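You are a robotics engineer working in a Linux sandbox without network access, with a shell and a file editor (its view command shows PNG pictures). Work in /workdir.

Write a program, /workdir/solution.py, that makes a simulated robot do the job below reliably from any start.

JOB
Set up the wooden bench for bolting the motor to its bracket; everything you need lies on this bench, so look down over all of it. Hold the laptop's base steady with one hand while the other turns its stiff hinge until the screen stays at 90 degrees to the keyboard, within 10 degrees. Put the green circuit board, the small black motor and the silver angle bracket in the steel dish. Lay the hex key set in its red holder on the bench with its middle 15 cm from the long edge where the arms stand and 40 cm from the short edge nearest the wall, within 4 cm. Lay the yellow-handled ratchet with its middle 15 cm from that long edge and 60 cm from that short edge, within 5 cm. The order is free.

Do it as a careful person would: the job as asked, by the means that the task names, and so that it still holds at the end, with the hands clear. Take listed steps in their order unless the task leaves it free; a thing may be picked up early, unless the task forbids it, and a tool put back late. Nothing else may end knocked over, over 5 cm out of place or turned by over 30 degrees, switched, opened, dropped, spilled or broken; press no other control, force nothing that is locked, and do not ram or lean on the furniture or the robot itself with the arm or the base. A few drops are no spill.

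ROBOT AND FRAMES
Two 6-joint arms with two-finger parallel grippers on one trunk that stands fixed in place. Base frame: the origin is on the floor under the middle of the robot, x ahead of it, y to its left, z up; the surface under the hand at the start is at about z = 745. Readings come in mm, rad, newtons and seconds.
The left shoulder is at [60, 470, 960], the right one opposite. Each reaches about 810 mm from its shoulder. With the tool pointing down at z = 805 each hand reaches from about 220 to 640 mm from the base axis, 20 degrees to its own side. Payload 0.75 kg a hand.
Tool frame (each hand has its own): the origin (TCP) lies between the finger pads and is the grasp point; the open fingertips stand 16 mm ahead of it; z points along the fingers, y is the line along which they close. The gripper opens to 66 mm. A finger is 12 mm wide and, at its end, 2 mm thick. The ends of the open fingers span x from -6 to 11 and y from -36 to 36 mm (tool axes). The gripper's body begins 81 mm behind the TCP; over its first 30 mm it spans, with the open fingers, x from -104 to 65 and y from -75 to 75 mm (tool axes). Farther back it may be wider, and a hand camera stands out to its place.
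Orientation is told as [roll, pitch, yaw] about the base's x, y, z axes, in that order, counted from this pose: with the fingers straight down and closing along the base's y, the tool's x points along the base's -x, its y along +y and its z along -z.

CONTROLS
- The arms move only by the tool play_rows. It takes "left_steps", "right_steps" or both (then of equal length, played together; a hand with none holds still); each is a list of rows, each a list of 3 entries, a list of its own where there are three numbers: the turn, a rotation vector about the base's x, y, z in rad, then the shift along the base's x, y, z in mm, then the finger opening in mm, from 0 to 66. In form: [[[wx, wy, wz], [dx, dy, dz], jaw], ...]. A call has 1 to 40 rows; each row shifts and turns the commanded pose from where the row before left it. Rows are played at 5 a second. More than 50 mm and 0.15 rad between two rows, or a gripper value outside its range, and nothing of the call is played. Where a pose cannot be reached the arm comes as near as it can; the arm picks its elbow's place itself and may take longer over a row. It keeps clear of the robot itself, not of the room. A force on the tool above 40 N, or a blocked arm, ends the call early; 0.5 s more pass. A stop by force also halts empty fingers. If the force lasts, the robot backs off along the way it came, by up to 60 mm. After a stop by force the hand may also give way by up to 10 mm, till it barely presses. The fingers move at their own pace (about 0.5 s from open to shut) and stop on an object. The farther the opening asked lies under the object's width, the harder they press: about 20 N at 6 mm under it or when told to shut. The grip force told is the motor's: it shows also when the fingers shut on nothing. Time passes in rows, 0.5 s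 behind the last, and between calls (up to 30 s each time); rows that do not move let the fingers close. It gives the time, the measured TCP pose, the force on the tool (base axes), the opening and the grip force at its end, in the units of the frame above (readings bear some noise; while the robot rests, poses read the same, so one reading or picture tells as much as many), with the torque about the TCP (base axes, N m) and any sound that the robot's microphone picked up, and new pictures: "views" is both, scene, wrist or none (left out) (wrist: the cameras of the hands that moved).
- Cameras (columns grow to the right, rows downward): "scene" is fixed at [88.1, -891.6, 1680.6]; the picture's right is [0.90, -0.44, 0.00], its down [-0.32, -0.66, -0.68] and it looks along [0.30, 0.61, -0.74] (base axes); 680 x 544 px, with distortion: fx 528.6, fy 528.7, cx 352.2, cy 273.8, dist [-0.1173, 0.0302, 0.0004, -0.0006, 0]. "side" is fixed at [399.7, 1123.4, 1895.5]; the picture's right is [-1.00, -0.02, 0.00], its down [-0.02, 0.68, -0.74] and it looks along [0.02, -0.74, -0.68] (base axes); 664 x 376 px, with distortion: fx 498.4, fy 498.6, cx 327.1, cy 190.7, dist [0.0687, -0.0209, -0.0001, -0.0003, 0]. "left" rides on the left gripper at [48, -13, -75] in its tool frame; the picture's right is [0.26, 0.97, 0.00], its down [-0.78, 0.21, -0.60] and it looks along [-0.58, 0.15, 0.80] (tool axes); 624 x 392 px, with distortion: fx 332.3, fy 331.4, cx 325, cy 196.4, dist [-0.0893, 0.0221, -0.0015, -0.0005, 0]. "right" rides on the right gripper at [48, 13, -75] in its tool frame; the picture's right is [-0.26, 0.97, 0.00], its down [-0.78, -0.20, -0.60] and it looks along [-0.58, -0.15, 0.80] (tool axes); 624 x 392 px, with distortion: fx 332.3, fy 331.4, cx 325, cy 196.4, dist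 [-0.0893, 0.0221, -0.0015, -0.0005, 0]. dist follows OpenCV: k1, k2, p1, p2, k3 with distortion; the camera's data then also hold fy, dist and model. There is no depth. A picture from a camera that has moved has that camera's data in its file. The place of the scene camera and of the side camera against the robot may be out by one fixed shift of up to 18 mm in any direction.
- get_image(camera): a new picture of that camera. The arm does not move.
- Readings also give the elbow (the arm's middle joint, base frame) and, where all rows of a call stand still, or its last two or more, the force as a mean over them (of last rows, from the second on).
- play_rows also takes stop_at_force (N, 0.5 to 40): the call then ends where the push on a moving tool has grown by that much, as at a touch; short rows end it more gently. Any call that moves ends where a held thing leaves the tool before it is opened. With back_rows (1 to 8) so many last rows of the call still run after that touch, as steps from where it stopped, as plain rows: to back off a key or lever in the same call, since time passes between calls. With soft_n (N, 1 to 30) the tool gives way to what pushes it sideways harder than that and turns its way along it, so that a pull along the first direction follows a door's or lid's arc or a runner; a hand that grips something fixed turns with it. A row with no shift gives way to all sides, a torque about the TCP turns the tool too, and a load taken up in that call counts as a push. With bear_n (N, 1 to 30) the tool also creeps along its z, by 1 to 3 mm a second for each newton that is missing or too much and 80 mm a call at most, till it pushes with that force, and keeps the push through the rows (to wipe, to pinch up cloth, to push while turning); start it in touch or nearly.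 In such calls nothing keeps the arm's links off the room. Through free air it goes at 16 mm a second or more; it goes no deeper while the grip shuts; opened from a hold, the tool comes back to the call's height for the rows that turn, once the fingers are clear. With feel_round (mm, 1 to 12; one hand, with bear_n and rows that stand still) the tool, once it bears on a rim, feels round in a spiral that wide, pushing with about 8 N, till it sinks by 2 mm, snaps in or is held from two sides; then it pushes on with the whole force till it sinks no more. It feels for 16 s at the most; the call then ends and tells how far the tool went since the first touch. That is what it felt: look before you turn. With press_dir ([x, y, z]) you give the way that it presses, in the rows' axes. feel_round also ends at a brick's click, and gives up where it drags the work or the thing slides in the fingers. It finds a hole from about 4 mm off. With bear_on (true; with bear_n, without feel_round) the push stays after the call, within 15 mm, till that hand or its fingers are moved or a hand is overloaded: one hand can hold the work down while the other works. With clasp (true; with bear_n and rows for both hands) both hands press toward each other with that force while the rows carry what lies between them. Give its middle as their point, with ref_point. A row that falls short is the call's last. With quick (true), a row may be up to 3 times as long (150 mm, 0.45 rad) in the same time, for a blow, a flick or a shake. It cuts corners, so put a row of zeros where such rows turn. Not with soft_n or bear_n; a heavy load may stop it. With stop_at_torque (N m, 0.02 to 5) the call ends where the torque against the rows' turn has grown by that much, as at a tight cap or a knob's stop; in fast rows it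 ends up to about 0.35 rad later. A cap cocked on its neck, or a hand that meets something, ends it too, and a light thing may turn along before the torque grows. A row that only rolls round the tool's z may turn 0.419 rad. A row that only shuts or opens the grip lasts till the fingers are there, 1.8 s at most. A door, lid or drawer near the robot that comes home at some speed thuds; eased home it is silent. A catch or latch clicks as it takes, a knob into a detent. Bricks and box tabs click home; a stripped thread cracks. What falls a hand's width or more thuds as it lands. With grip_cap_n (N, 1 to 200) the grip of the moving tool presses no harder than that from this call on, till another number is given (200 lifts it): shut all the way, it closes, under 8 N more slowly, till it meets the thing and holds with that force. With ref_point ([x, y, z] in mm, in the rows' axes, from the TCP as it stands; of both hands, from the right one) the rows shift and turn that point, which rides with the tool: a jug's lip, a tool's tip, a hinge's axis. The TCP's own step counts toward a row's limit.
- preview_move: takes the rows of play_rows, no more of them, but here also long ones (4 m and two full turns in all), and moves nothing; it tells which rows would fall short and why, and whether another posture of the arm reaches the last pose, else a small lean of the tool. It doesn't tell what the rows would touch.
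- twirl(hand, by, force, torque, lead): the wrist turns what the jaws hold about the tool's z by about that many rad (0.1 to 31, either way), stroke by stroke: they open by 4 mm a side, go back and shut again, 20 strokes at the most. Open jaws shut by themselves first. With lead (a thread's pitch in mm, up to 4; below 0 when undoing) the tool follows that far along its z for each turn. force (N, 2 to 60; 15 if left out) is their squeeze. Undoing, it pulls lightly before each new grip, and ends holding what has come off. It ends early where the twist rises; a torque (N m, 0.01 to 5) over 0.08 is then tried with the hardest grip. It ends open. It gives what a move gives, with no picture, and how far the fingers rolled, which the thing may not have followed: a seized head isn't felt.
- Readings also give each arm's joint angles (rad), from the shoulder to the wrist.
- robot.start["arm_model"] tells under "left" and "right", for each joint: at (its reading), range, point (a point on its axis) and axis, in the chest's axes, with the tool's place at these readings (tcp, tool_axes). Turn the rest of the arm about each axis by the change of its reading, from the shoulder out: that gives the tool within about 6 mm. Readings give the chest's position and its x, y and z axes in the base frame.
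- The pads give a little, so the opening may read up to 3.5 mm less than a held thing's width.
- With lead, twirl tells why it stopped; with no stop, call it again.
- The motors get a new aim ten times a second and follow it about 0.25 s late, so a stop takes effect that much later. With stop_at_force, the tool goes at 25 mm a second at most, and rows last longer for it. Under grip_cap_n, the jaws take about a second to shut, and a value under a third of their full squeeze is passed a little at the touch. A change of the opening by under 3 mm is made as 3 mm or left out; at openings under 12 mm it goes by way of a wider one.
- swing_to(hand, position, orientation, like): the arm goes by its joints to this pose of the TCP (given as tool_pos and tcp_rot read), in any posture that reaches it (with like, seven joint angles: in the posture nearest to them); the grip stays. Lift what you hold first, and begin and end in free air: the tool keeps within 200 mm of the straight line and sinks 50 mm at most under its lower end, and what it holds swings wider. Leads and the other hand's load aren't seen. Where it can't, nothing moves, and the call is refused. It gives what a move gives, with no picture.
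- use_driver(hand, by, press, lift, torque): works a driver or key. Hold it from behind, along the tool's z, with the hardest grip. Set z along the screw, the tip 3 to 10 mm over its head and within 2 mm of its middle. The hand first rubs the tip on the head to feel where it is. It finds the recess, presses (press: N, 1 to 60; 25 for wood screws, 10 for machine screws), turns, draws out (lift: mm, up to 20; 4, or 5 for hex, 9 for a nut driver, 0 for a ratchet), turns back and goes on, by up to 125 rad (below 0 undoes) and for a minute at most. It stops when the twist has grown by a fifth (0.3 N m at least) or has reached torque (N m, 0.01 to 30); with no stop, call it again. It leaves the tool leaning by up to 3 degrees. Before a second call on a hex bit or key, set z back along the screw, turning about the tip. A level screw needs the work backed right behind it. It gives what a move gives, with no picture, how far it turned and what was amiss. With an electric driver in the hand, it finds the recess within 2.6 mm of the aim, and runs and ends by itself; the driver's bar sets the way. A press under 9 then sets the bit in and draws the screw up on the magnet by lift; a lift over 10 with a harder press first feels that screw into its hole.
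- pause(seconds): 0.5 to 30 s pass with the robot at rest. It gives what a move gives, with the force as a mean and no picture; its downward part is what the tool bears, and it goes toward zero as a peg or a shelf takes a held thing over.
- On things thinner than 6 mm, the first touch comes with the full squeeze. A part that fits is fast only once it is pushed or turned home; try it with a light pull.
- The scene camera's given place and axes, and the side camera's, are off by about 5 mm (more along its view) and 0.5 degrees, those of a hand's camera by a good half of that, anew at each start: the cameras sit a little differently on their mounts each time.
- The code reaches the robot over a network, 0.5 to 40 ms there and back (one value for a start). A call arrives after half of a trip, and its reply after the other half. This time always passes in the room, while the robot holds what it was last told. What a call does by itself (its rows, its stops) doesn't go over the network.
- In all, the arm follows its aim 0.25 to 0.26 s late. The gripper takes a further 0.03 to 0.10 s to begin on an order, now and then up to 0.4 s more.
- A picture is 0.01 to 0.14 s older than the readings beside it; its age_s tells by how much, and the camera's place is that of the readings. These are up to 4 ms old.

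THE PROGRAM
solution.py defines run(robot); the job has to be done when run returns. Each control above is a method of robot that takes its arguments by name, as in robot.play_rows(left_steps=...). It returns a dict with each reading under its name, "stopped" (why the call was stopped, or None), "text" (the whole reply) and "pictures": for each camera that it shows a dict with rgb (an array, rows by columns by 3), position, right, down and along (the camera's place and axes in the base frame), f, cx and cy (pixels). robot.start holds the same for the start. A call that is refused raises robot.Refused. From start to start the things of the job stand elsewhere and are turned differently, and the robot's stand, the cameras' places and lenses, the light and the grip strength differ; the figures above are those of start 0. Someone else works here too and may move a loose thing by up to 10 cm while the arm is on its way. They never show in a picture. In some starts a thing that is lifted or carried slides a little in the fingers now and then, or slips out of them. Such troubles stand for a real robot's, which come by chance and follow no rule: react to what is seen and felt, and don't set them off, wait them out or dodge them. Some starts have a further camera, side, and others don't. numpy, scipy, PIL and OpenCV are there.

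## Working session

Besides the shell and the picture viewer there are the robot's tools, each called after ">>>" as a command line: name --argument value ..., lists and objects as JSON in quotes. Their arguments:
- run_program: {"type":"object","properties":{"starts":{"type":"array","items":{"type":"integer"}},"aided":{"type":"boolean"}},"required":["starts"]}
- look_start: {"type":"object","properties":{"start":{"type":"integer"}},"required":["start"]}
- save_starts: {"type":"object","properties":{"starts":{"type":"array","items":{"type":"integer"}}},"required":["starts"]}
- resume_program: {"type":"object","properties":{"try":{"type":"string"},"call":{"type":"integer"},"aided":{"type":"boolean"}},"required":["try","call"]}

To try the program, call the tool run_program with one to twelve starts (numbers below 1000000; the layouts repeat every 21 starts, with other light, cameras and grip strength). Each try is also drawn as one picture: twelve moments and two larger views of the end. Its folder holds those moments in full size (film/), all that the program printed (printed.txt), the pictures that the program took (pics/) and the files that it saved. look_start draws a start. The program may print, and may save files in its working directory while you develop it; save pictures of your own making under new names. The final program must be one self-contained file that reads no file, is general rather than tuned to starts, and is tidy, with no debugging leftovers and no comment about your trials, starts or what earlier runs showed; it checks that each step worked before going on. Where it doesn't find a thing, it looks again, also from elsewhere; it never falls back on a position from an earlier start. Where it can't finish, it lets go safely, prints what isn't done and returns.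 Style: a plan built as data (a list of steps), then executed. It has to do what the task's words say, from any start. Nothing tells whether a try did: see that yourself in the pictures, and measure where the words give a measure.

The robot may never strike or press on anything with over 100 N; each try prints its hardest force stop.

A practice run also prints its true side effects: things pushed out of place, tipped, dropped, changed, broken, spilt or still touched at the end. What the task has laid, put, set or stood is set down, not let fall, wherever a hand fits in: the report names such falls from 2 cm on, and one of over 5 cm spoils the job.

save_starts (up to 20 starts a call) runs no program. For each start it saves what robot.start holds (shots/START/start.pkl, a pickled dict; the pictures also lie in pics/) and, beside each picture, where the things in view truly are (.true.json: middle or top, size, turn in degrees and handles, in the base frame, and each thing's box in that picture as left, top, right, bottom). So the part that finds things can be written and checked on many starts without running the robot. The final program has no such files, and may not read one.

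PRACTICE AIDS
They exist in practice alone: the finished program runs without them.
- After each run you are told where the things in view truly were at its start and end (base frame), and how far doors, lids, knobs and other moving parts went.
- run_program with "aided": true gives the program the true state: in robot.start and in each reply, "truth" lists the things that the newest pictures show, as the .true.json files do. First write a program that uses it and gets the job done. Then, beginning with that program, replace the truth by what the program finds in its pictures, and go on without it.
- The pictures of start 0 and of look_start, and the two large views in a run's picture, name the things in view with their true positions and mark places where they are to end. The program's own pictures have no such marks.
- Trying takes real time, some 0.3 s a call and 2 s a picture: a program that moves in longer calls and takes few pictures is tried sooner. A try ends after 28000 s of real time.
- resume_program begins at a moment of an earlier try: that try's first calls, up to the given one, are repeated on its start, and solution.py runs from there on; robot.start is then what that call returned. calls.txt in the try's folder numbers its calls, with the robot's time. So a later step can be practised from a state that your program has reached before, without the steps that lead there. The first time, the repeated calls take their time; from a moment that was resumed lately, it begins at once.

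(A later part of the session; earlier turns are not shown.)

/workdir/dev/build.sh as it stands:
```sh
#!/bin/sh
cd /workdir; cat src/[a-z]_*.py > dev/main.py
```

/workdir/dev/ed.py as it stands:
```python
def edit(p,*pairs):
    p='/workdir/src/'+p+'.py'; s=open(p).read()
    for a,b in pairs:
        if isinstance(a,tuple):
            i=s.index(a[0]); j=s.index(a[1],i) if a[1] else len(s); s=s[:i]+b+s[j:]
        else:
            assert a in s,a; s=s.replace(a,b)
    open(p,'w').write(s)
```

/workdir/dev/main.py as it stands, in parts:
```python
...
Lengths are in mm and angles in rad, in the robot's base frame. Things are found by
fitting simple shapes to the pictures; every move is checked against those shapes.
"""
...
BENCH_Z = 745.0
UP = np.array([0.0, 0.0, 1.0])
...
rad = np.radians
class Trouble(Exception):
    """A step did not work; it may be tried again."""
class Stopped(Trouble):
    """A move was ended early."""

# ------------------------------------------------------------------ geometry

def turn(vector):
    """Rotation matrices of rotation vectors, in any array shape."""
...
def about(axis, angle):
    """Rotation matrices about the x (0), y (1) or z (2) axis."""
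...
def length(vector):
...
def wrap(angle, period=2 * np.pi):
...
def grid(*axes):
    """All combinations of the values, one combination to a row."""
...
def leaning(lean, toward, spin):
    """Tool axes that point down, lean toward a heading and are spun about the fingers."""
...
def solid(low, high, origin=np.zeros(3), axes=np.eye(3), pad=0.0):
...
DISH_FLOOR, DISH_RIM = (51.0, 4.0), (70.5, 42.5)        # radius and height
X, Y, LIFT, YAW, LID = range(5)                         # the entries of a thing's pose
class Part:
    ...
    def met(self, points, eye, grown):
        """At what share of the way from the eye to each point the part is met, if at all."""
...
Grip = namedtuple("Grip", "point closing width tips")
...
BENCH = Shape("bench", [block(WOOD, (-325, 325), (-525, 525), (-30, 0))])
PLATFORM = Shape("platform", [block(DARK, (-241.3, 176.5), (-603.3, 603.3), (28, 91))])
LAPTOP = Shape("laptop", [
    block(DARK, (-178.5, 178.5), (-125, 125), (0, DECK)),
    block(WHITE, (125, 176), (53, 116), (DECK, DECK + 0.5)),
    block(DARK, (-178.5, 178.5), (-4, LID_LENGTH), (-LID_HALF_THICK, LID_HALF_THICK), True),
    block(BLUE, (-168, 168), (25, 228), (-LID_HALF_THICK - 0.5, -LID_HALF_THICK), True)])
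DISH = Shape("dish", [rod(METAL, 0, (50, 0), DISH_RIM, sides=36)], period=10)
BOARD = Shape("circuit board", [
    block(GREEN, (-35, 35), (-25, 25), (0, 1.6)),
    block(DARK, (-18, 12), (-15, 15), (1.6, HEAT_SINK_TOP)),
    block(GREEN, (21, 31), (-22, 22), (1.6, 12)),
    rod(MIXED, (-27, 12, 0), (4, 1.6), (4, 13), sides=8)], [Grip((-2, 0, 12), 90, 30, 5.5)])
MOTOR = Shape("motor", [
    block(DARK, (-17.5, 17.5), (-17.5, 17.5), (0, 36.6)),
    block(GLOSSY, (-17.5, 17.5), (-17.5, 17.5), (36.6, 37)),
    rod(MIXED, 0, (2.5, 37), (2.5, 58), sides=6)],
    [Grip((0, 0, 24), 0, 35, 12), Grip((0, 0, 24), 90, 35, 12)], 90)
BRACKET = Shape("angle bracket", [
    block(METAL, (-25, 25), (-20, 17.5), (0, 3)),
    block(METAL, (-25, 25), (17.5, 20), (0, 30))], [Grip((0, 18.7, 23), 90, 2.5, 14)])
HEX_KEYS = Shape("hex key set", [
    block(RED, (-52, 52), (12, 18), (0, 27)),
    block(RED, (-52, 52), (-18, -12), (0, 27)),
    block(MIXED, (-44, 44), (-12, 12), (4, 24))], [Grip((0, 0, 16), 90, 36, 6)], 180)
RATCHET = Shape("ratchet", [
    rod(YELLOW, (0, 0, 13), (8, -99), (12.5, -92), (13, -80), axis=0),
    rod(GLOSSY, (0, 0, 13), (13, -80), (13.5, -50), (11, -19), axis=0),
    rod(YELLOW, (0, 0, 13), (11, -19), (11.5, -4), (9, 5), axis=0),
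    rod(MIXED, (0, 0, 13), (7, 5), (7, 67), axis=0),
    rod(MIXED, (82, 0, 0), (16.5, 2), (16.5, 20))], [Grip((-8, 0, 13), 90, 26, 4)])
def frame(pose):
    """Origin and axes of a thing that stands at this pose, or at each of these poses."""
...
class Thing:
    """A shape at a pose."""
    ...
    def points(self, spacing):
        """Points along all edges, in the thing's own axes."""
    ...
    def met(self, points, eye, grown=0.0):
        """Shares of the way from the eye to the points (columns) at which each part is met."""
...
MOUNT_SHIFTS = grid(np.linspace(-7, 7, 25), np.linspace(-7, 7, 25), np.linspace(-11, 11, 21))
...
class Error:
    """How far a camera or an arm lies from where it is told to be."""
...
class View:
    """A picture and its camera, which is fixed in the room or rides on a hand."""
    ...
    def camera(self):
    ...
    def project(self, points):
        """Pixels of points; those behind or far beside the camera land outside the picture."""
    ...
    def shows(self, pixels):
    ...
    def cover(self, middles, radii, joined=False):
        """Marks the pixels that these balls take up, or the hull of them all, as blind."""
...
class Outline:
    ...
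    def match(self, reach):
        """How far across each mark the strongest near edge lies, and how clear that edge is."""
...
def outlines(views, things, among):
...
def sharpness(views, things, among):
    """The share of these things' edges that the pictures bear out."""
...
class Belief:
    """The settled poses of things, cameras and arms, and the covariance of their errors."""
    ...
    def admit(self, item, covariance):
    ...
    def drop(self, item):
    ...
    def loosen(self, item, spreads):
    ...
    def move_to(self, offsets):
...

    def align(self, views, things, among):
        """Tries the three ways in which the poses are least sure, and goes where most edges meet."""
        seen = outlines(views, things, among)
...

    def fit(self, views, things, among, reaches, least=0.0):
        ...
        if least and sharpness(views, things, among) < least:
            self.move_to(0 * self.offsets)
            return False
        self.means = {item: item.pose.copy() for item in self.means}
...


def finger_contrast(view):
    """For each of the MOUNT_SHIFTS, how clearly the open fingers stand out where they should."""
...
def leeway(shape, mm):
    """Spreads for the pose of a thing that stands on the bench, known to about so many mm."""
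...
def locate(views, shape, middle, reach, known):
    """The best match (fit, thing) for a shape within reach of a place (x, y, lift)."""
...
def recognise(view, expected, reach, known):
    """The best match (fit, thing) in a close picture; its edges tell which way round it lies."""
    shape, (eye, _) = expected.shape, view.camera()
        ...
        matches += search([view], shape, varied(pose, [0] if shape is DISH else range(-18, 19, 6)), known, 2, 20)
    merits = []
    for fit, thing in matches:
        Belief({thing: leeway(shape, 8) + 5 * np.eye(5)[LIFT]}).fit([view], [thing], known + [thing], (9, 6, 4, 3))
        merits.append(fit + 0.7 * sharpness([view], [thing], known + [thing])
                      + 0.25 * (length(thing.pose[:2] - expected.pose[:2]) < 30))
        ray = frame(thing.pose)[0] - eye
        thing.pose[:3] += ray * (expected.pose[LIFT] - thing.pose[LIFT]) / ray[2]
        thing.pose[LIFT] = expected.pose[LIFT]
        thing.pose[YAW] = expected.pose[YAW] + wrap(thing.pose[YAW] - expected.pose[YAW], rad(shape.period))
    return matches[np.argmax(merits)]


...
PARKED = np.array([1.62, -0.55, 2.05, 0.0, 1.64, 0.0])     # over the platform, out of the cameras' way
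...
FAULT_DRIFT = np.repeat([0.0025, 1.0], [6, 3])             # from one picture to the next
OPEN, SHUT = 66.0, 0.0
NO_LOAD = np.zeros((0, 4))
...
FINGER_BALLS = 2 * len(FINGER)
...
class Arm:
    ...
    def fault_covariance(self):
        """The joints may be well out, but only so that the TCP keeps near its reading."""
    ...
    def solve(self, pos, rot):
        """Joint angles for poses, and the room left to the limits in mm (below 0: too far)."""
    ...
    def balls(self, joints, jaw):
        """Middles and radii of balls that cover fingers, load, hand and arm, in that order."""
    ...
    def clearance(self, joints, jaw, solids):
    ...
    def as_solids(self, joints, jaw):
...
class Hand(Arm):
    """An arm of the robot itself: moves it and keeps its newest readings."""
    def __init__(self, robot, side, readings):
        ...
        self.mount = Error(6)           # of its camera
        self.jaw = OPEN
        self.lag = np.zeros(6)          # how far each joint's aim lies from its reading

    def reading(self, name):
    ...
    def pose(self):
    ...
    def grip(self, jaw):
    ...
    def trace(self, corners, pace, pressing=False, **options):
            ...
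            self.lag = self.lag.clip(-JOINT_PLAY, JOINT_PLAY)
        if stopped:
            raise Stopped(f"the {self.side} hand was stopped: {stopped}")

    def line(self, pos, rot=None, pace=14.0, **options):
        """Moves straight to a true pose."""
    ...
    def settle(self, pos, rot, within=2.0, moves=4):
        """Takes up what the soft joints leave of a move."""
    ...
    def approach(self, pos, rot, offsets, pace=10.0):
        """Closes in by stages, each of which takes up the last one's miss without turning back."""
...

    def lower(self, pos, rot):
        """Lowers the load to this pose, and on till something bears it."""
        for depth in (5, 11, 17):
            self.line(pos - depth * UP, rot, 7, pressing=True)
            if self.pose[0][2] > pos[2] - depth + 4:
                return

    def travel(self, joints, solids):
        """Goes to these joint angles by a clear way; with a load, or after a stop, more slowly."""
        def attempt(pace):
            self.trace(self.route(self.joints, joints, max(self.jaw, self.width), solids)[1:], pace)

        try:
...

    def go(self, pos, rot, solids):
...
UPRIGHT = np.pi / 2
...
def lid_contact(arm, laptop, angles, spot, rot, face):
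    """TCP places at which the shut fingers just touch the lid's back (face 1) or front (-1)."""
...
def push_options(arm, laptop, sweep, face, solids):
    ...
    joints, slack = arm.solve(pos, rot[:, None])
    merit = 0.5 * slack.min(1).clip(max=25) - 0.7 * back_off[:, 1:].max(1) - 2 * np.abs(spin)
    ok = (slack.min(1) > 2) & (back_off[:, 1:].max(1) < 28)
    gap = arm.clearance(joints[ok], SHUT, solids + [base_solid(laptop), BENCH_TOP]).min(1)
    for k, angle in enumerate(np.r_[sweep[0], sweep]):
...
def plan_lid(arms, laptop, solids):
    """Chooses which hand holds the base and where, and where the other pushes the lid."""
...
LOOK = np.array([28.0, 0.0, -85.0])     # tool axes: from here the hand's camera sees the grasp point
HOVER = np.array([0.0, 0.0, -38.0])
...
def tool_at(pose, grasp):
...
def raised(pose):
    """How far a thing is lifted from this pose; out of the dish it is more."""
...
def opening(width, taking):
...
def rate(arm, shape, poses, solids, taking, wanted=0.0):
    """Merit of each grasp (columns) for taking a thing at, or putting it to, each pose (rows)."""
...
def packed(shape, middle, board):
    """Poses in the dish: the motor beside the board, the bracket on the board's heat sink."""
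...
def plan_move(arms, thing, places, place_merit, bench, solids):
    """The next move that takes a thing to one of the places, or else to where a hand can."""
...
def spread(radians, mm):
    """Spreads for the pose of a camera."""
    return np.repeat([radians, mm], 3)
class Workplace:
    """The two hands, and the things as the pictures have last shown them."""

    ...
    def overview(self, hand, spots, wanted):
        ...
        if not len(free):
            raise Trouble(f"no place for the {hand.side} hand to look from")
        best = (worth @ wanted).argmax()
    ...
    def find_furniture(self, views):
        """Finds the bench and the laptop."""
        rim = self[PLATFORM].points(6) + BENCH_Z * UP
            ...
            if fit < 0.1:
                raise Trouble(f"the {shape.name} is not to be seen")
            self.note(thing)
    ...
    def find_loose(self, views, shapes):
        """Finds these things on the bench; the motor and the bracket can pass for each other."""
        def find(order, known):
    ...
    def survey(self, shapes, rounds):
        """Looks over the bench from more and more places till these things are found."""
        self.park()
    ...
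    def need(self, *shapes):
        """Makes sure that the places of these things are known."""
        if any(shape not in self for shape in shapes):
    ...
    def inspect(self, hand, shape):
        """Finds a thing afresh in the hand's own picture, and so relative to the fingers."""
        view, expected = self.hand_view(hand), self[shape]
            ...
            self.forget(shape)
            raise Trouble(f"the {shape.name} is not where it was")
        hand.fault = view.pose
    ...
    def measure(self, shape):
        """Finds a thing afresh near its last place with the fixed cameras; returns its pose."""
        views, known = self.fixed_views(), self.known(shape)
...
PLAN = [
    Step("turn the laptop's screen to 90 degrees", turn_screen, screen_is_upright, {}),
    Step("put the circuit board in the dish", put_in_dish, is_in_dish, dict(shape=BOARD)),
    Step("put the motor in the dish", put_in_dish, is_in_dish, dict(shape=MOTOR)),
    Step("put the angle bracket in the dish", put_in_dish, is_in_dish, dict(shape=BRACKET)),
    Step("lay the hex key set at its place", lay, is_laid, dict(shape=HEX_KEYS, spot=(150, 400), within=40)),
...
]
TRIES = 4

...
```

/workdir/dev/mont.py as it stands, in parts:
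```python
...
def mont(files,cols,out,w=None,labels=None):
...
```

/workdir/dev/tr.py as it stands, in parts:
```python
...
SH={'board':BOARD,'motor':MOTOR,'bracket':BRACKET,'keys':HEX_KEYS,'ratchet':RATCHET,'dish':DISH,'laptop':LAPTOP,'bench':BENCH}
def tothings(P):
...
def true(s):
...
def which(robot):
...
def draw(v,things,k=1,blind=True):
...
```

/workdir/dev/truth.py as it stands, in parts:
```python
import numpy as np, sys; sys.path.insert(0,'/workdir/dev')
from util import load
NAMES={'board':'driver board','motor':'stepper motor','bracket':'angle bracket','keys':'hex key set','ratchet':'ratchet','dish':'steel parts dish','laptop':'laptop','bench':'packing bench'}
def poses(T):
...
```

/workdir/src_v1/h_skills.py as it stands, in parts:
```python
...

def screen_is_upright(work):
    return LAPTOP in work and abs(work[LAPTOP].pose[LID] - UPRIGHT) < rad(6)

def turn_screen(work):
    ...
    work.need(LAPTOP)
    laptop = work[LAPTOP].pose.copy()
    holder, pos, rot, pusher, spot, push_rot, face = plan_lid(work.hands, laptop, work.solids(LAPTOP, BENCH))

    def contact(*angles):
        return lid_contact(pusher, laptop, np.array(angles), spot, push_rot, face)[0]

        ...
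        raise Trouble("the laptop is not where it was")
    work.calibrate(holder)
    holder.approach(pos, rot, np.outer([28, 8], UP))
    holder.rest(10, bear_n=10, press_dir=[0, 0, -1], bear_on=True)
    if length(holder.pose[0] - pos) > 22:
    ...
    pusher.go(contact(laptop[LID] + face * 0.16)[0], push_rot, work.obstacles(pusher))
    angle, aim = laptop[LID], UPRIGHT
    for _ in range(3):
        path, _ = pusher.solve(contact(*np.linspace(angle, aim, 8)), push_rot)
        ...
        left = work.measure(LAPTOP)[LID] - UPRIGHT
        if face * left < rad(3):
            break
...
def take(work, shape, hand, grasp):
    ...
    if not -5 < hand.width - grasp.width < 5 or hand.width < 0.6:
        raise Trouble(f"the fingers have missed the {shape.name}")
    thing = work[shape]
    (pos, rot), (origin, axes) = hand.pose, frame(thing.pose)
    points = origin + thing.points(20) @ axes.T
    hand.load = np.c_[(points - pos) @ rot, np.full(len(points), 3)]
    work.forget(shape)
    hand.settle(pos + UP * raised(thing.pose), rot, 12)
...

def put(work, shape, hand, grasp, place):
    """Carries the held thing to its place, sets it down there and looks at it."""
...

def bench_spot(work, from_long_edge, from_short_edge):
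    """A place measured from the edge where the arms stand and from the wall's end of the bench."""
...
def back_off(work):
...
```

```bash
cd /workdir; export OMP_NUM_THREADS=1 OPENBLAS_NUM_THREADS=1; df -h . | tail -1; cat > src/g_world.py <<'E'
# ------------------------------------------------------------------ what the robot knows of the bench

LOOSE = (DISH, HEX_KEYS, BOARD, RATCHET, MOTOR, BRACKET)
SEEN = 0.25             # the fit, for each picture that shows a thing, from which it counts as seen
UNEXPLORED = solid((180, -1500, 0), (1500, 1500, 1015))


def spread(radians, mm):
    """Spreads for the pose of a camera."""
    return np.repeat([radians, mm], 3)


class Workplace:
    """The two hands, and the things as the pictures have last shown them."""

    def __init__(self, robot):
        self.robot = robot
        readings = dict(robot.start)
        self.hands = [Hand(robot, side, readings) for side in ("left", "right")]
        self.things = {PLATFORM.name: Thing(PLATFORM)}
        self.contents = {}      # what lies in the dish, with poses counted from its middle
        self.mounts = {}        # of the fixed cameras
        self.belief = Belief({})
        for hand in self.hands:
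            self.belief.admit(hand.fault, hand.fault_covariance())
        self.sights = {hand: self.hand_view(hand, robot.start) for hand in self.hands}

    def __getitem__(self, shape):
        return self.things[shape.name]

    def __contains__(self, shape):
        return shape.name in self.things or shape.name in self.contents

    def note(self, thing, mm=5.0):
        self.forget(thing.shape)
        if thing.pose[LIFT] > 0:
            self.contents[thing.shape.name] = Thing(thing.shape, thing.pose - self.dish_place)
        else:
            self.things[thing.shape.name] = thing
            self.belief.admit(thing, np.diag(leeway(thing.shape, mm) ** 2))

    def forget(self, shape):
        self.belief.drop(self.things.pop(shape.name, None))

    @property
    def dish_place(self):
        return self[DISH].pose * [1, 1, 0, 0, 0]

    def in_dish(self, name):
        return Thing(self.contents[name].shape, self.contents[name].pose + self.dish_place)

    def known(self, *without):
        names = [shape.name for shape in without]
        return [thing for name, thing in self.things.items() if name not in names]

    def solids(self, *without):
        things = self.known(*without) + [self.in_dish(name) for name in self.contents if DISH in self]
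        return [one for thing in things for one in thing.solids()] + [UNEXPLORED] * (LAPTOP not in self)

    def other(self, hand):
        return self.hands[hand is self.hands[0]]

    def obstacles(self, hand):
        other = self.other(hand)
        return self.solids() + other.as_solids(other.joints, other.width)

    def park(self, *hands):
        for hand in hands or self.hands:
            if np.abs(hand.joints - PARKED).max() > 0.1:
                hand.travel(PARKED, self.obstacles(hand))

    # ---- pictures

    def covered(self, view):
        for hand in self.hands:
            middles, radii = hand.balls(hand.joints, hand.width)
            load = slice(FINGER_BALLS, FINGER_BALLS + len(hand.load))
            view.cover(middles, radii + 6 * (view.fault is None))
            view.cover(middles[load], radii[load], joined=True)
        return view

    def hand_view(self, hand, reply=None):
        """A picture of the hand's camera, whose place on the hand is set right by the fingers."""
        view = View((reply or self.robot.get_image(camera=hand.side))["pictures"][hand.side], hand.mount, hand)
        if hand.width > OPEN - 1 and hand.mount_merit.max() < 7:
            hand.mount_merit += finger_contrast(view)
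            hand.mount.pose[3:] = MOUNT_SHIFTS[hand.mount_merit.argmax()]
        self.belief.loosen(hand.fault, FAULT_DRIFT)
        for thing in self.known(PLATFORM, BENCH, LAPTOP):
            self.belief.loosen(thing, leeway(thing.shape, 0.6))
        return self.covered(view)

    def fixed_view(self, name):
        """A picture of a fixed camera, whose place is set right by the robot's own platform."""
        mount, platform = self.mounts.get(name, Error(6)), [self[PLATFORM]]
        view = self.covered(View(self.robot.get_image(camera=name)["pictures"][name], mount))
        if name not in self.mounts:
            Belief({mount: spread(0.01, 0)}).align([view], platform, platform)
            Belief({mount: spread(0.008, 10)}).fit([view], platform, platform, (8, 6, 4, 3))
            self.mounts[name] = mount
            self.belief.admit(mount, np.diag(spread(0.004, 4) ** 2))
        self.belief.loosen(mount, spread(0.0005, 0.5))
        return view

    def fixed_views(self):
        return [self.fixed_view(name) for name in ("scene", "side") if name in self.robot.start["pictures"]]

    def calibrate(self, hand):
        """Learns from the hand's picture of known things how its readings are out; None if not."""
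        view, known = self.hand_view(hand), self.known()
        self.belief.align([view], known, known)
        return view if self.belief.fit([view], known, known, (12, 9, 7, 5, 4, 3), 0.3) else None

    def overview(self, hand, spots, wanted):
        """Takes the hand to where its camera sees most of the wanted spots."""
        out, toward, high, spin = grid((200, 280, 360, 440), hand.sign * rad(range(-15, 91, 15)),
                                       (1010, 1090), rad(range(-160, 161, 20))).T
        pos = hand.shoulder * [1, 1, 0] + np.c_[out * np.cos(toward), out * np.sin(toward), high]
        rot = leaning(0 * out, toward, spin)
        joints, slack = hand.solve(pos, rot)
        free = np.flatnonzero((slack > 5) & (hand.clearance(joints, OPEN, self.obstacles(hand)) > 45))
        if not len(free):
            raise Trouble(f"no place for the {hand.side} hand to look from")
        sight = self.sights[hand]
        origin, axes = sight.carrier()
        eyes = pos + rot @ sight.eye
        worth = np.array([sight.shows(sight.project(origin + (spots - pos[i]) @ rot[i] @ axes.T))
                          * (self[LAPTOP].met(spots, eyes[i]).min(0) > 1)
                          * ((eyes[i, 2] - BENCH_Z) / length(spots - eyes[i])).clip(max=0.8) ** 2 for i in free])
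        best = (worth @ wanted).argmax()
        wanted *= 1 - 1.2 * worth[best]
        hand.jaw = OPEN
        hand.travel(joints[free[best]], self.obstacles(hand))

    # ---- finding things

    def find_furniture(self, views):
        """Finds the bench and the laptop."""
        rim = self[PLATFORM].points(6) + BENCH_Z * UP
        for view in views:
            view.cover(rim, np.full(len(rim), 8))
        for shape, reach in ((BENCH, (200, 350)), (LAPTOP, (350, 520))):
            middle = self[BENCH].pose[:3] if shape is LAPTOP else (540, 0, 0)
            fit, thing = locate(views, shape, middle, reach, self.known(shape))
            if fit < 0.1:
                raise Trouble(f"the {shape.name} is not to be seen")
            self.note(thing, 10)
            self.belief.fit(views, [thing], self.known(), (6, 5, 4, 3))
            self.belief.loosen(thing, leeway(shape, 3) * [1, 1, 0, 0.2, 0.3])

    def find_loose(self, views, shapes):
        """Finds these things on the bench; the motor and the bracket can pass for each other."""
        def find(order, known):
            matches = []
            for shape in order:
                fit, thing = locate(views, shape, self[BENCH].pose[:3] - [50, 0, 0], (330, 560), known)
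                Belief({thing: leeway(shape, 6)}).fit(views, [thing], known + [thing], (4, 3))
                if fit > SEEN * max(1, len(outlines(views, [thing], known + [thing])) * 0.8):
                    matches.append((fit, thing))
                    known = known + [thing]
            return matches

        alike = [shape for shape in shapes if shape is MOTOR or shape is BRACKET]
        for _, thing in find(shapes[:len(shapes) - len(alike)], self.known()):
            self.note(thing)
        orders = [find(order, self.known()) for order in permutations(alike)]
        for _, thing in max(orders, key=lambda matches: sum(fit for fit, _ in matches)):
            self.note(thing)

    def survey(self, shapes, rounds):
        """Looks over the bench from more and more places till these things are found."""
        self.park()
        views = self.fixed_views()
        if LAPTOP not in self:
            self.find_furniture(views)
        middle, axes = frame(self[BENCH].pose)
        spots = middle + grid(range(-305, 306, 30), range(-505, 506, 30), [10]) @ axes.T
        wanted = 1.0 * (np.min([length(spots - hand.shoulder) for hand in self.hands], 0) < 780)
        for _ in range(rounds):
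            for hand in self.hands:
                self.park(self.other(hand))
                for _ in range(3):
                    self.overview(hand, spots, wanted)
                    if view := self.calibrate(hand):
                        views.append(view)
                        break
            self.find_loose(views, [shape for shape in LOOSE if shape not in self])
            if all(shape in self for shape in shapes):
                return

    def need(self, *shapes):
        """Makes sure that the places of these things are known."""
        if any(shape not in self for shape in shapes):
            self.survey(shapes, 3)
        for shape in shapes:
            if shape not in self:
                raise Trouble(f"the {shape.name} is not to be seen")

    def correct(self, views, found, others):
        """Settles a thing where it has been found again, and with it the cameras and the others."""
        thing = self[found.shape]
        off = found.pose - thing.pose
        off[YAW] = wrap(off[YAW], rad(thing.shape.period))
        self.belief.loosen(thing, 0.7 * np.abs(off))
        thing.pose = thing.pose + off
        self.belief.fit(views, others + [thing], self.known(), (9, 7, 5, 4, 3))

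    def inspect(self, hand, shape):
        """Finds a thing afresh in the hand's own picture, and so relative to the fingers."""
        view = self.hand_view(hand)
        self.belief.align([view], self.known(), self.known())
        merit, found = recognise(view, self[shape], 115, self.known(shape))
        if merit < (0.25 if len(hand.load) else 0.55):
            self.belief.revert()
            self.forget(shape)
            raise Trouble(f"the {shape.name} is not where it was")
        self.correct([view], found, self.known(shape))
        return view

    def measure(self, shape):
        """Finds a thing afresh near its last place with the fixed cameras; returns its pose."""
        views = self.fixed_views()
        fit, found = locate(views, shape, self[shape].pose[:3], 120, self.known(shape))
        if fit > SEEN:
            self.correct(views, found, [])
        return self[shape].pose
E
cat > /tmp/e.py <<'E'
import sys; sys.path.insert(0,'/workdir/dev')
from ed import edit
edit('c_view',("""            self.move_to(0 * self.offsets)
""","""            self.revert()
"""),("""    def align(self, views""","""    def revert(self):
        self.move_to(0 * self.offsets)

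    def align(self, views"""),
(("    merits = []\n    for fit, thing in matches:",None),'''    merits = []
    for fit, thing in matches:
        Belief({thing: leeway(shape, 8) + 5 * np.eye(5)[LIFT]}).fit([view], [thing], known + [thing], (9, 6, 4, 3))
        merits.append((fit + 0.7 * sharpness([view], [thing], known + [thing]), thing))
        ray = frame(thing.pose)[0] - eye
        thing.pose[:3] += ray * (expected.pose[LIFT] - thing.pose[LIFT]) / ray[2]
        thing.pose[LIFT] = expected.pose[LIFT]
    return max(merits, key=lambda match: match[0] + 0.25 * (length(match[1].pose[:2] - expected.pose[:2]) < 30))


'''),("The best match (fit, thing) in a close","The best match (merit, thing) in a close"))
edit('a_base',('''

# ------------------------------------------------------------------ geometry''','''

class Slipped(Trouble):
    """A held thing has left the fingers."""


# ------------------------------------------------------------------ geometry'''))
edit('b_shapes',("Grip((-2, 0, 12), 90, 30, 5.5)","Grip((-2, 0, 12), 90, 30, 7)"))
edit('d_arm',("        self.jaw = OPEN\n        self.lag","        self.mount_merit = -0.01 * length(MOUNT_SHIFTS / [2.5, 2.5, 3.5]) ** 2\n        self.jaw = OPEN\n        self.held = 0.0                 # the opening at which the load was gripped\n        self.lag"),
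("""        if stopped:
            raise Stopped(""","""        if len(self.load) and self.width < 0.4 * self.held:
            self.load = NO_LOAD
            raise Slipped(f"what the {self.side} hand held has slipped out")
        if stopped:
            raise Stopped("""),
(("    def lower(self","    def travel("),'''    def lower(self, pos, rot):
        """Lowers the load to this pose, and a little on unless something bears it."""
        try:
            for depth in (3, 9):
                self.line(pos - depth * UP, rot, 7, pressing=True)
                if self.pose[0][2] > pos[2] - depth + 3:
                    return
        except Stopped:
            if self.pose[0][2] > pos[2] + 12:
                raise

'''))
edit('e_lid',("- 0.7 * back_off[:, 1:].max(1) - 2 * np.abs(spin)\n","- 0.7 * back_off[:, 1:].max(1) - 2 * np.abs(spin)\n    merit -= 0.25 * (np.abs(along) - 110).clip(0)\n"))
edit('h_skills',("< rad(6)","< rad(7)"),("if face * left < rad(3):","if face * left < rad(4.5):"),
("    angle, aim = laptop[LID], UPRIGHT\n","    work.calibrate(pusher)\n    angle, aim = laptop[LID], UPRIGHT\n"),
("    laptop = work[LAPTOP].pose.copy()\n    holder, pos, rot, pusher, spot, push_rot, face = plan_lid(work.hands, laptop, work.solids(LAPTOP, BENCH))\n","    laptop = work[LAPTOP].pose\n    holder, pos, rot, pusher, spot, push_rot, face = plan_lid(work.hands, laptop, work.solids(LAPTOP, BENCH))\n"),
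("        return lid_contact(pusher, laptop, np","        return lid_contact(pusher, work[LAPTOP].pose, np"),
("    work.calibrate(holder)\n","    work.calibrate(holder)\n    pos = carried(pos, laptop, work[LAPTOP].pose)\n"),
("def screen_is_upright(work):",'''def carried(point, pose, new_pose):
    """Where a point of a thing lies when the thing has this new pose."""
    (origin, axes), (new_origin, new_axes) = frame(pose), frame(new_pose)
    return new_origin + new_axes @ axes.T @ (point - origin)


def screen_is_upright(work):'''),
("""        raise Trouble(f"the fingers have missed the {shape.name}")
""","""        raise Trouble(f"the fingers have missed the {shape.name}: they are {hand.width:.0f} mm apart")
"""),
("    hand.load = np.c_[(points - pos) @ rot, np.full(len(points), 3)]\n","    hand.load, hand.held = np.c_[(points - pos) @ rot, np.full(len(points), 3)], hand.width\n"),
(("def put(work","def bench_spot"),'''def find_dish(work, hand, grasp, place):
    """Looks at the dish past the load, and follows it if it has been moved; returns the place."""
    for _ in range(3):
        before = work.dish_place
        work.inspect(hand, DISH)
        place = place + work.dish_place - before
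        if length(work.dish_place - before) < 15:
            return place
        pos, rot = tool_at(place, grasp)
        hand.go(pos + UP * raised(place), rot, work.obstacles(hand))
    raise Trouble("the dish does not stay in one place")


def put(work, shape, hand, grasp, place):
    """Carries the held thing to its place, sets it down there and looks at it."""
    pos, rot = tool_at(place, grasp)
    hand.go(pos + UP * raised(place), rot, work.obstacles(hand))
    if place[LIFT] > 0:
        place = find_dish(work, hand, grasp, place)
        pos, rot = tool_at(place, grasp)
    hand.approach(pos, rot, np.outer([0.6, 0.25], UP * raised(place)))
    hand.lower(pos, rot)
    hand.load = NO_LOAD
    hand.grip(opening(grasp.width, False))
    work.note(Thing(shape, place))
    hand.settle(hand.pose[0] + rot @ HOVER, rot, 15)
    hand.line(pos + rot @ LOOK, rot)
    hand.grip(OPEN)
    view = work.inspect(hand, DISH if place[LIFT] > 0 else shape)
    if shape is BOARD and place[LIFT] > 0:
        work.note(recognise(view, work.in_dish(BOARD.name), 30, [])[1])


def move_thing(work, shape, places, merit):
    """Takes a thing to the best of these places, or one leg of the way; else puts it back."""
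    move = plan_move(work.hands, work[shape], places, merit, work[BENCH], work.solids(shape, BENCH))
    thing, hand = work[shape], move.hand
    grasp = take(work, shape, hand, move.grasp)
    try:
        put(work, shape, hand, grasp, move.place)
    except Slipped:
        if move.place[LIFT] > 0 and DISH in work and length(hand.pose[0][:2] - work.dish_place[:2]) < 55:
            work.note(Thing(shape, move.place))
        raise
    except Trouble:
        if len(hand.load):
            put(work, shape, hand, grasp, thing.pose)
        raise


def is_in_dish(work, shape):
    return shape.name in work.contents


def put_in_dish(work, shape):
    work.need(shape, DISH)
    middle = work[DISH].pose[:2]
    yaws = np.arange(24) * np.pi / 12
    boards = np.c_[about(2, yaws) @ [0, -16, DISH_FLOOR[1]] + np.r_[middle, 0], yaws, 0 * yaws]
    boards = np.vstack([boards, boards + np.pi * np.eye(5)[YAW]])
    if shape is BOARD:
        solids = work.solids(BENCH, BOARD, BRACKET, MOTOR)
        merit = [max(-60, *(rate(hand, MOTOR, packed(MOTOR, middle, board)[:2], solids, False).max()
                            for hand in work.hands)) for board in boards[:24]]
        move_thing(work, shape, boards, np.tile(merit, 2))
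    else:
        places = packed(shape, middle, work.in_dish(BOARD.name).pose if is_in_dish(work, BOARD) else boards[0])
        move_thing(work, shape, places, np.zeros(len(places)))


'''))
edit('i_plan',(("TRIES = 4",None),'''TRIES = 6


def carry_out(work, step):
    for _ in range(TRIES):
        if step.check(work, **step.details):
            return
        try:
            step.action(work, **step.details)
        except Trouble as trouble:
            print(f"{step.text}: {trouble}")
            back_off(work)


def run(robot):
    work = Workplace(robot)
    for _ in range(3):
        for step in PLAN:
            carry_out(work, step)
        with suppress(Trouble):
            review(work)
        undone = [step for step in PLAN if not step.check(work, **step.details)]
        if not undone:
            return
    for step in undone:
        print(f"NOT DONE: {step.text}")
'''))
open('src/h_skills.py','a').write('''def review(work):
    """Takes the hands away and measures once more what has been set up."""
    work.park()
    for shape in (LAPTOP, HEX_KEYS, RATCHET):
        if shape in work:
            work.measure(shape)


''')
E
python /tmp/e.py; sh dev/build.sh; tail -n 30 src/h_skills.py
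```

```text
/dev/vda        252G  2.7G   79G   4% /


def lay(work, shape, spot, within):
    work.need(shape)
    goal = bench_spot(work, *spot)
    places = bench_poses(goal + grid(*[np.array([0, -0.25, 0.25]) * within] * 2), 24)
    room = room_for(shape, places, work[BENCH], work.solids(shape, BENCH), 30)
    move_thing(work, shape, places, room - 0.7 * length(places[:, :2] - goal))


def back_off(work):
    """After trouble: lets go, and draws the hands back from whatever they are near."""
    for hand in work.hands:
        with suppress(Trouble):
            pos, rot = hand.pose
            if hand.clearance(hand.joints, hand.width, work.solids()) < 20:
                hand.grip(min(OPEN, hand.width + 12))
                hand.load = NO_LOAD
                hand.settle(pos + rot @ HOVER, rot, 12)
            hand.load = NO_LOAD


def review(work):
    """Takes the hands away and measures once more what has been set up."""
    work.park()
    for shape in (LAPTOP, HEX_KEYS, RATCHET):
        if shape in work:
            work.measure(shape)
```

```bash
cd /workdir; cat > dev/diag.py <<'E'
"""Dev wrapper: runs main with diagnostics against the truth (the program itself never sees it)."""
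from tr import *
import main, time, functools, copy, copyreg, truth as _t
KEY={sh.name:k for k,sh in SH.items()}
def byname(n): return {s.name:s for s in [*SH.values(),PLATFORM]}[n]
copyreg.pickle(Shape,lambda s:(byname,(s.name,)))
S=dict(T={},raw={},t0=time.time(),rd={},fit=0,pics=[],depth=0); LOG=[]; CALLS=[]
class Spy:
    def __init__(s,r): s.r=r; s.Refused=r.Refused; s.start=r.start; s.eat(r.start); s.n=0
    def eat(s,d):
        if d.get('truth'):
            for t in d['truth']: S['raw'][t['name']]=t
            S['T'].update(tothings(_t.poses(S['raw'])))
        if 'time' in d: S['rd']=d
    def __getattr__(s,n):
        def f(**k):
            d=getattr(s.r,n)(**k); s.eat(d); s.n+=1
            CALLS.append((n,k,{a:b for a,b in d.items() if a not in('pictures','truth')}))
            if n=='get_image': S['pics'].append(d['pictures'])
            if d.get('stopped'): P('   STOP',str(d['stopped'])[:110])
            if 'sound' in d.get('text',''): P('   SOUND',[l[:100] for l in d['text'].split('\n') if 'sound' in l])
            return d
        return f
OUT=[]
def P(*a):
    OUT.append(' '.join(map(str,[f"[{S['spy'].n if 'spy' in S else 0} {S['rd'].get('time',0):.0f}s]",*a])))
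    if S.get('echo'): print(OUT[-1],flush=True)
def err(t):
    k=KEY.get(t.shape.name)
    if k not in S['T']: return f'{k and k[:3]}@{t.pose[0]:.0f},{t.pose[1]:.0f},{np.degrees(t.pose[3]):.0f}'+(f',lid{np.degrees(t.pose[4]):.0f}' if k=='laptop' else '')
    d=t.pose-S['T'][k].pose; a=np.degrees(wrap(d[3],rad(t.shape.period))) if k!='dish' else 0
    return f"{k[:3]}:{d[0]:.0f},{d[1]:.0f},{a:.0f}°"+(f",lid{np.degrees(t.pose[4]):.0f}/{np.degrees(S['T'][k].pose[4]):.0f}" if k=='laptop' else '')+('!!' if length(d[:2])>20 or abs(a)>20 else '')
def raw(shape):
    t=S['raw'].get(_t.NAMES[KEY[shape.name]]); return t and (t['centre'],t['yaw'],t['tilt'],t['foot_top_z'])
def flt(h): return f"J{np.degrees(h.fault.pose[:6])} B{h.fault.pose[6:].round()}"
def snapshot(w):
    c=copy.copy(w); c.robot=None; c.sights=None
    memo={id(h.robot):None for h in w.hands}; memo[id(w.hands[0].readings)]={k:v for k,v in w.hands[0].readings.items() if k not in('pictures','truth','text')}
    hs=[]
    for h in w.hands: g=copy.copy(h); g.robot=None; hs.append(g)
    c.hands=hs
    return copy.deepcopy(c,memo)
def wrapm(o,n,after,log=False):
    f=getattr(o,n)
    @functools.wraps(f)
    def g(*a,**k):
        if log:
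            e=dict(call=n,work=snapshot(a[0]),args=[x.side if isinstance(x,Hand) else x for x in a[1:] if not isinstance(x,list)]); k0=len(S['pics'])
        try: r=f(*a,**k)
        finally:
            if log: e.update(pics=S['pics'][k0:],n=S['spy'].n,truth={k:t.pose.copy() for k,t in S['T'].items()},after=snapshot(a[0])); LOG.append(e)
        after(r,*a,**k); return r
    setattr(o,n,g)
W=main.Workplace
def install(verbose):
    wrapm(W,'fixed_views',lambda *a:0,True)
    wrapm(W,'find_furniture',lambda r,w,v:P('furniture',len(v),err(w[BENCH]),err(w[LAPTOP])))
    wrapm(W,'find_loose',lambda r,w,v,sh:P('loose',len(v),*[err(w[s]) if s in w else s.name+':none' for s in sh]))
    wrapm(W,'measure',lambda r,w,s:P(' measure',err(w[s])),True)
    wrapm(main,'recognise',lambda r,v,e,re,k:S.update(fit=r[0]))
    wrapm(W,'inspect',lambda r,w,h,s:P('  inspect',h.side[0],err(w[s]),f"m {S['fit']:.2f} s {sharpness([r],[w[s]],w.known()):.2f}",flt(h) if verbose>1 else ''),True)
    wrapm(W,'calibrate',lambda r,w,h,*a:P('  calibrate',h.side[0],f'{sharpness([r],w.known(),w.known()):.2f}' if r else 'FAILED',flt(h),h.mount.pose[3:],err(w[BENCH]),err(w[LAPTOP])),True)
    wrapm(main,'plan_move',lambda m,*a:P('move',a[1].shape.name,m.hand.side,'final' if m.final else 'relay',f'lean {np.degrees(np.arccos(-m.grasp.rot[2,2])):.0f} roll {np.degrees(m.grasp.rot[2,1]):.0f}',m.place[:3].round(),round(np.degrees(m.place[3]))))
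    wrapm(main,'plan_lid',lambda m,*a:P('lid holder',m[0].side,m[1].round(),f'lean {np.degrees(np.arccos(-m[2][2,2])):.0f} spot',m[4],f'lean {np.degrees(np.arccos(-m[5][2,2])):.0f}'))
    wrapm(main,'take',lambda r,w,s,h,g:P(' took',f'w {h.width:.1f} off',r.pos-g.pos))
    wrapm(main,'put',lambda r,w,s,h,g,p:P(' put',raw(s)))
    if verbose>2:
        wrapm(Hand,'line',lambda r,h,pos,*a,**k:P('    line',h.side[0],'miss',h.pose[0]-pos,'F',h.reading('force')))
        wrapm(Hand,'grip',lambda r,h,j:P('    grip',j,h.width,h.pose[0]))
    def pr(*a): P('!!',*a); print(OUT[-1][:170])
    main.print=pr
def run(robot,verbose=1):
    S['spy']=Spy(robot)
    if robot.start.get('truth'):
        for k,t in true(which(robot)).items(): S['T'].setdefault(k,t)
    install(verbose)
    try: main.run(S['spy'])
    finally:
        P('end; cpu',round(time.process_time()),'wall',round(time.time()-S['t0'])); print(OUT[-1])
        open('log.txt','w').write('\n'.join(OUT)+'\n')
        pickle.dump((LOG,CALLS,robot.start),open('log.pkl','wb'))
E
cat > dev/sh.py <<'E'
"""sh.py RUN n n ... : draws the views logged at these call counts with the state that followed (b: before)"""
from diag import *
import diag
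class Fake:
    def __init__(s,pics,start): s.pics=list(pics); s.start=start
    def get_image(s,camera): return {'pictures':s.pics.pop(0)}
def loadrun(run): return pickle.load(open(f'/workdir/runs/{run}/log.pkl','rb'))
def revive(e,start,which='work'):
    w=copy.deepcopy(e[which]); w.robot=Fake(e['pics'],start); S['T']={k:Thing(SH.get(k,PLATFORM),p) for k,p in e['truth'].items()}
    return w,[{h.side:h for h in w.hands}.get(a,a) if isinstance(a,str) else a for a in e['args']]
def views(e,w):
    H={h.side:h for h in w.hands}
    return [w.covered(View(p,H[c].mount,H[c]) if c in H else View(p,w.mounts[c])) for d in e['pics'] for c,p in d.items()]
if __name__=='__main__':
    ims=[];lab=[]
    for a in sys.argv[1:]:
        if '_' in a: L,C,st=loadrun(a); continue
        es=[e for e in L if e['n']==int(a.rstrip('bt'))]; e=es[-1]
        w,_=revive(e,st,'work' if a[-1]=='b' else 'after')
        for v in views(e,w): ims.append(draw(v,list(S['T'].values()) if a[-1]=='t' else w.known(),2)); lab.append(a)
    mont(ims,3 if len(ims)>4 else 2,'/workdir/dev/m.png',624,lab)
E
cat > dev/v20.py <<'E'
"""furniture + first calibration on the start pictures"""
from sh import *
E=[]
for s in map(int,sys.argv[2:] or range(int(sys.argv[1]),120,2)):
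    st=pickle.load(open(f'shots/{s}/start.pkl','rb')); T=true(s); S['T']=T
    for cams in (('scene','side'),('scene',)):
        st2=dict(st,pictures={c:p for c,p in st['pictures'].items() if c in cams+('left','right')})
        if len(cams)==2 and 'side' not in st['pictures']: continue
        w=Workplace(Fake([{c:st['pictures'][c]} for c in cams+('left','right')],st2)); w.find_furniture(w.fixed_views()); a=err(w[BENCH]),err(w[LAPTOP]); r=[]
        for h in w.hands: v=w.calibrate(h); r.append(f'{sharpness([v],w.known(),w.known()):.2f}' if v else 'FAIL')
        print(s,len(cams),*a,'->',*r,err(w[BENCH]),err(w[LAPTOP]),flush=True)
E
export OMP_NUM_THREADS=1 OPENBLAS_NUM_THREADS=1; time python dev/v20.py 0 0 1 2 3 111 20
```

```text
0 2 ben:3,-2,0° lap:-1,-0,1°,lid130/130 -> 0.78 0.69 ben:0,-2,-0° lap:0,-1,1°,lid130/130
0 1 ben:1,-0,0° lap:-4,0,1°,lid130/130 -> 0.68 0.50 ben:-2,-2,0° lap:-7,-1,1°,lid130/130Traceback (most recent call last):
  File "/workdir/dev/v20.py", line 9, in <module>
    w=Workplace(Fake([{c:st['pictures'][c]} for c in cams+('left','right')],st2)); w.find_furniture(w.fixed_views()); a=err(w[BENCH]),err(w[LAPTOP]); r=[]
                                                                                   ~~~~~~~~~~~~~~~~^^^^^^^^^^^^^^^^^
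  File "/workdir/dev/main.py", line 1277, in find_furniture
    self.note(thing, 10)
    ~~~~~~~~~^^^^^^^^^^^
  File "/workdir/dev/main.py", line 1167, in note
    self.contents[thing.shape.name] = Thing(thing.shape, thing.pose - self.dish_place)
                                                                      ^^^^^^^^^^^^^^^
  File "/workdir/dev/main.py", line 1177, in dish_place
    return self[DISH].pose * [1, 1, 0, 0, 0]
           ~~~~^^^^^^
  File "/workdir/dev/main.py", line 1159, in __getitem__
    return self.things[shape.name]
           ~~~~~~~~~~~^^^^^^^^^^^^
KeyError: 'dish'

real	0m36.839s
user	0m35.100s
sys	0m1.607s
```

```bash
cd /workdir; ls; ls src dev runs; wc -l src/*.py; cat solution.py
```

```text
dev
pics
runs
shots
solution.py
src
src_v1
start0
dev:
__pycache__
build.sh
cams4.pkl
colours.pkl
diag.py
ed.py
exp1.py
exp2.py
exp3.py
f1.py
f2.py
f3.py
f4.py
f5.py
faults_014_start4.pkl
faults_015_start1.pkl
faults_015_start2.pkl
faults_015_start3.pkl
faults_015_start5.pkl
fits.pkl
fits0.pkl
fits1.pkl
fixedcams.pkl
g1.py
g2.py
g3.py
g4.py
kin.py
m.png
m2.png
main.py
mont.py
o1.txt
o2.txt
p1.py
p2.py
rapid.py
sh.py
t1.py
t2.py
t3.py
t4.py
t5.py
t6.py
t7.py
t8.py
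t9.py
tr.py
truth.py
truthlist.py
util.py
v1.py
v10.py
v10r.py
v11.py
v12.py
v12r.py
v13.py
v2.py
v20.py
v3.py
v4.py
v5.py
v6.py
v7.py
v8.py
v9.py

runs:
013_start0
013_start1
013_start113
013_start15
013_start17
013_start18
013_start20
013_start27
013_start3
013_start66
013_start79
013_start93
014_start4
015_start1
015_start2
015_start3
015_start5

src:
a_base.py
b_shapes.py
c_view.py
d_arm.py
e_lid.py
f_moves.py
g_world.py
h_skills.py
i_plan.py
  118 src/a_base.py
  144 src/b_shapes.py
  377 src/c_view.py
  280 src/d_arm.py
   97 src/e_lid.py
  114 src/f_moves.py
  226 src/g_world.py
  193 src/h_skills.py
   38 src/i_plan.py
 1587 total
import sys; sys.path.insert(0,'/workdir/dev')
import diag
def run(robot): diag.run(robot,1)
```

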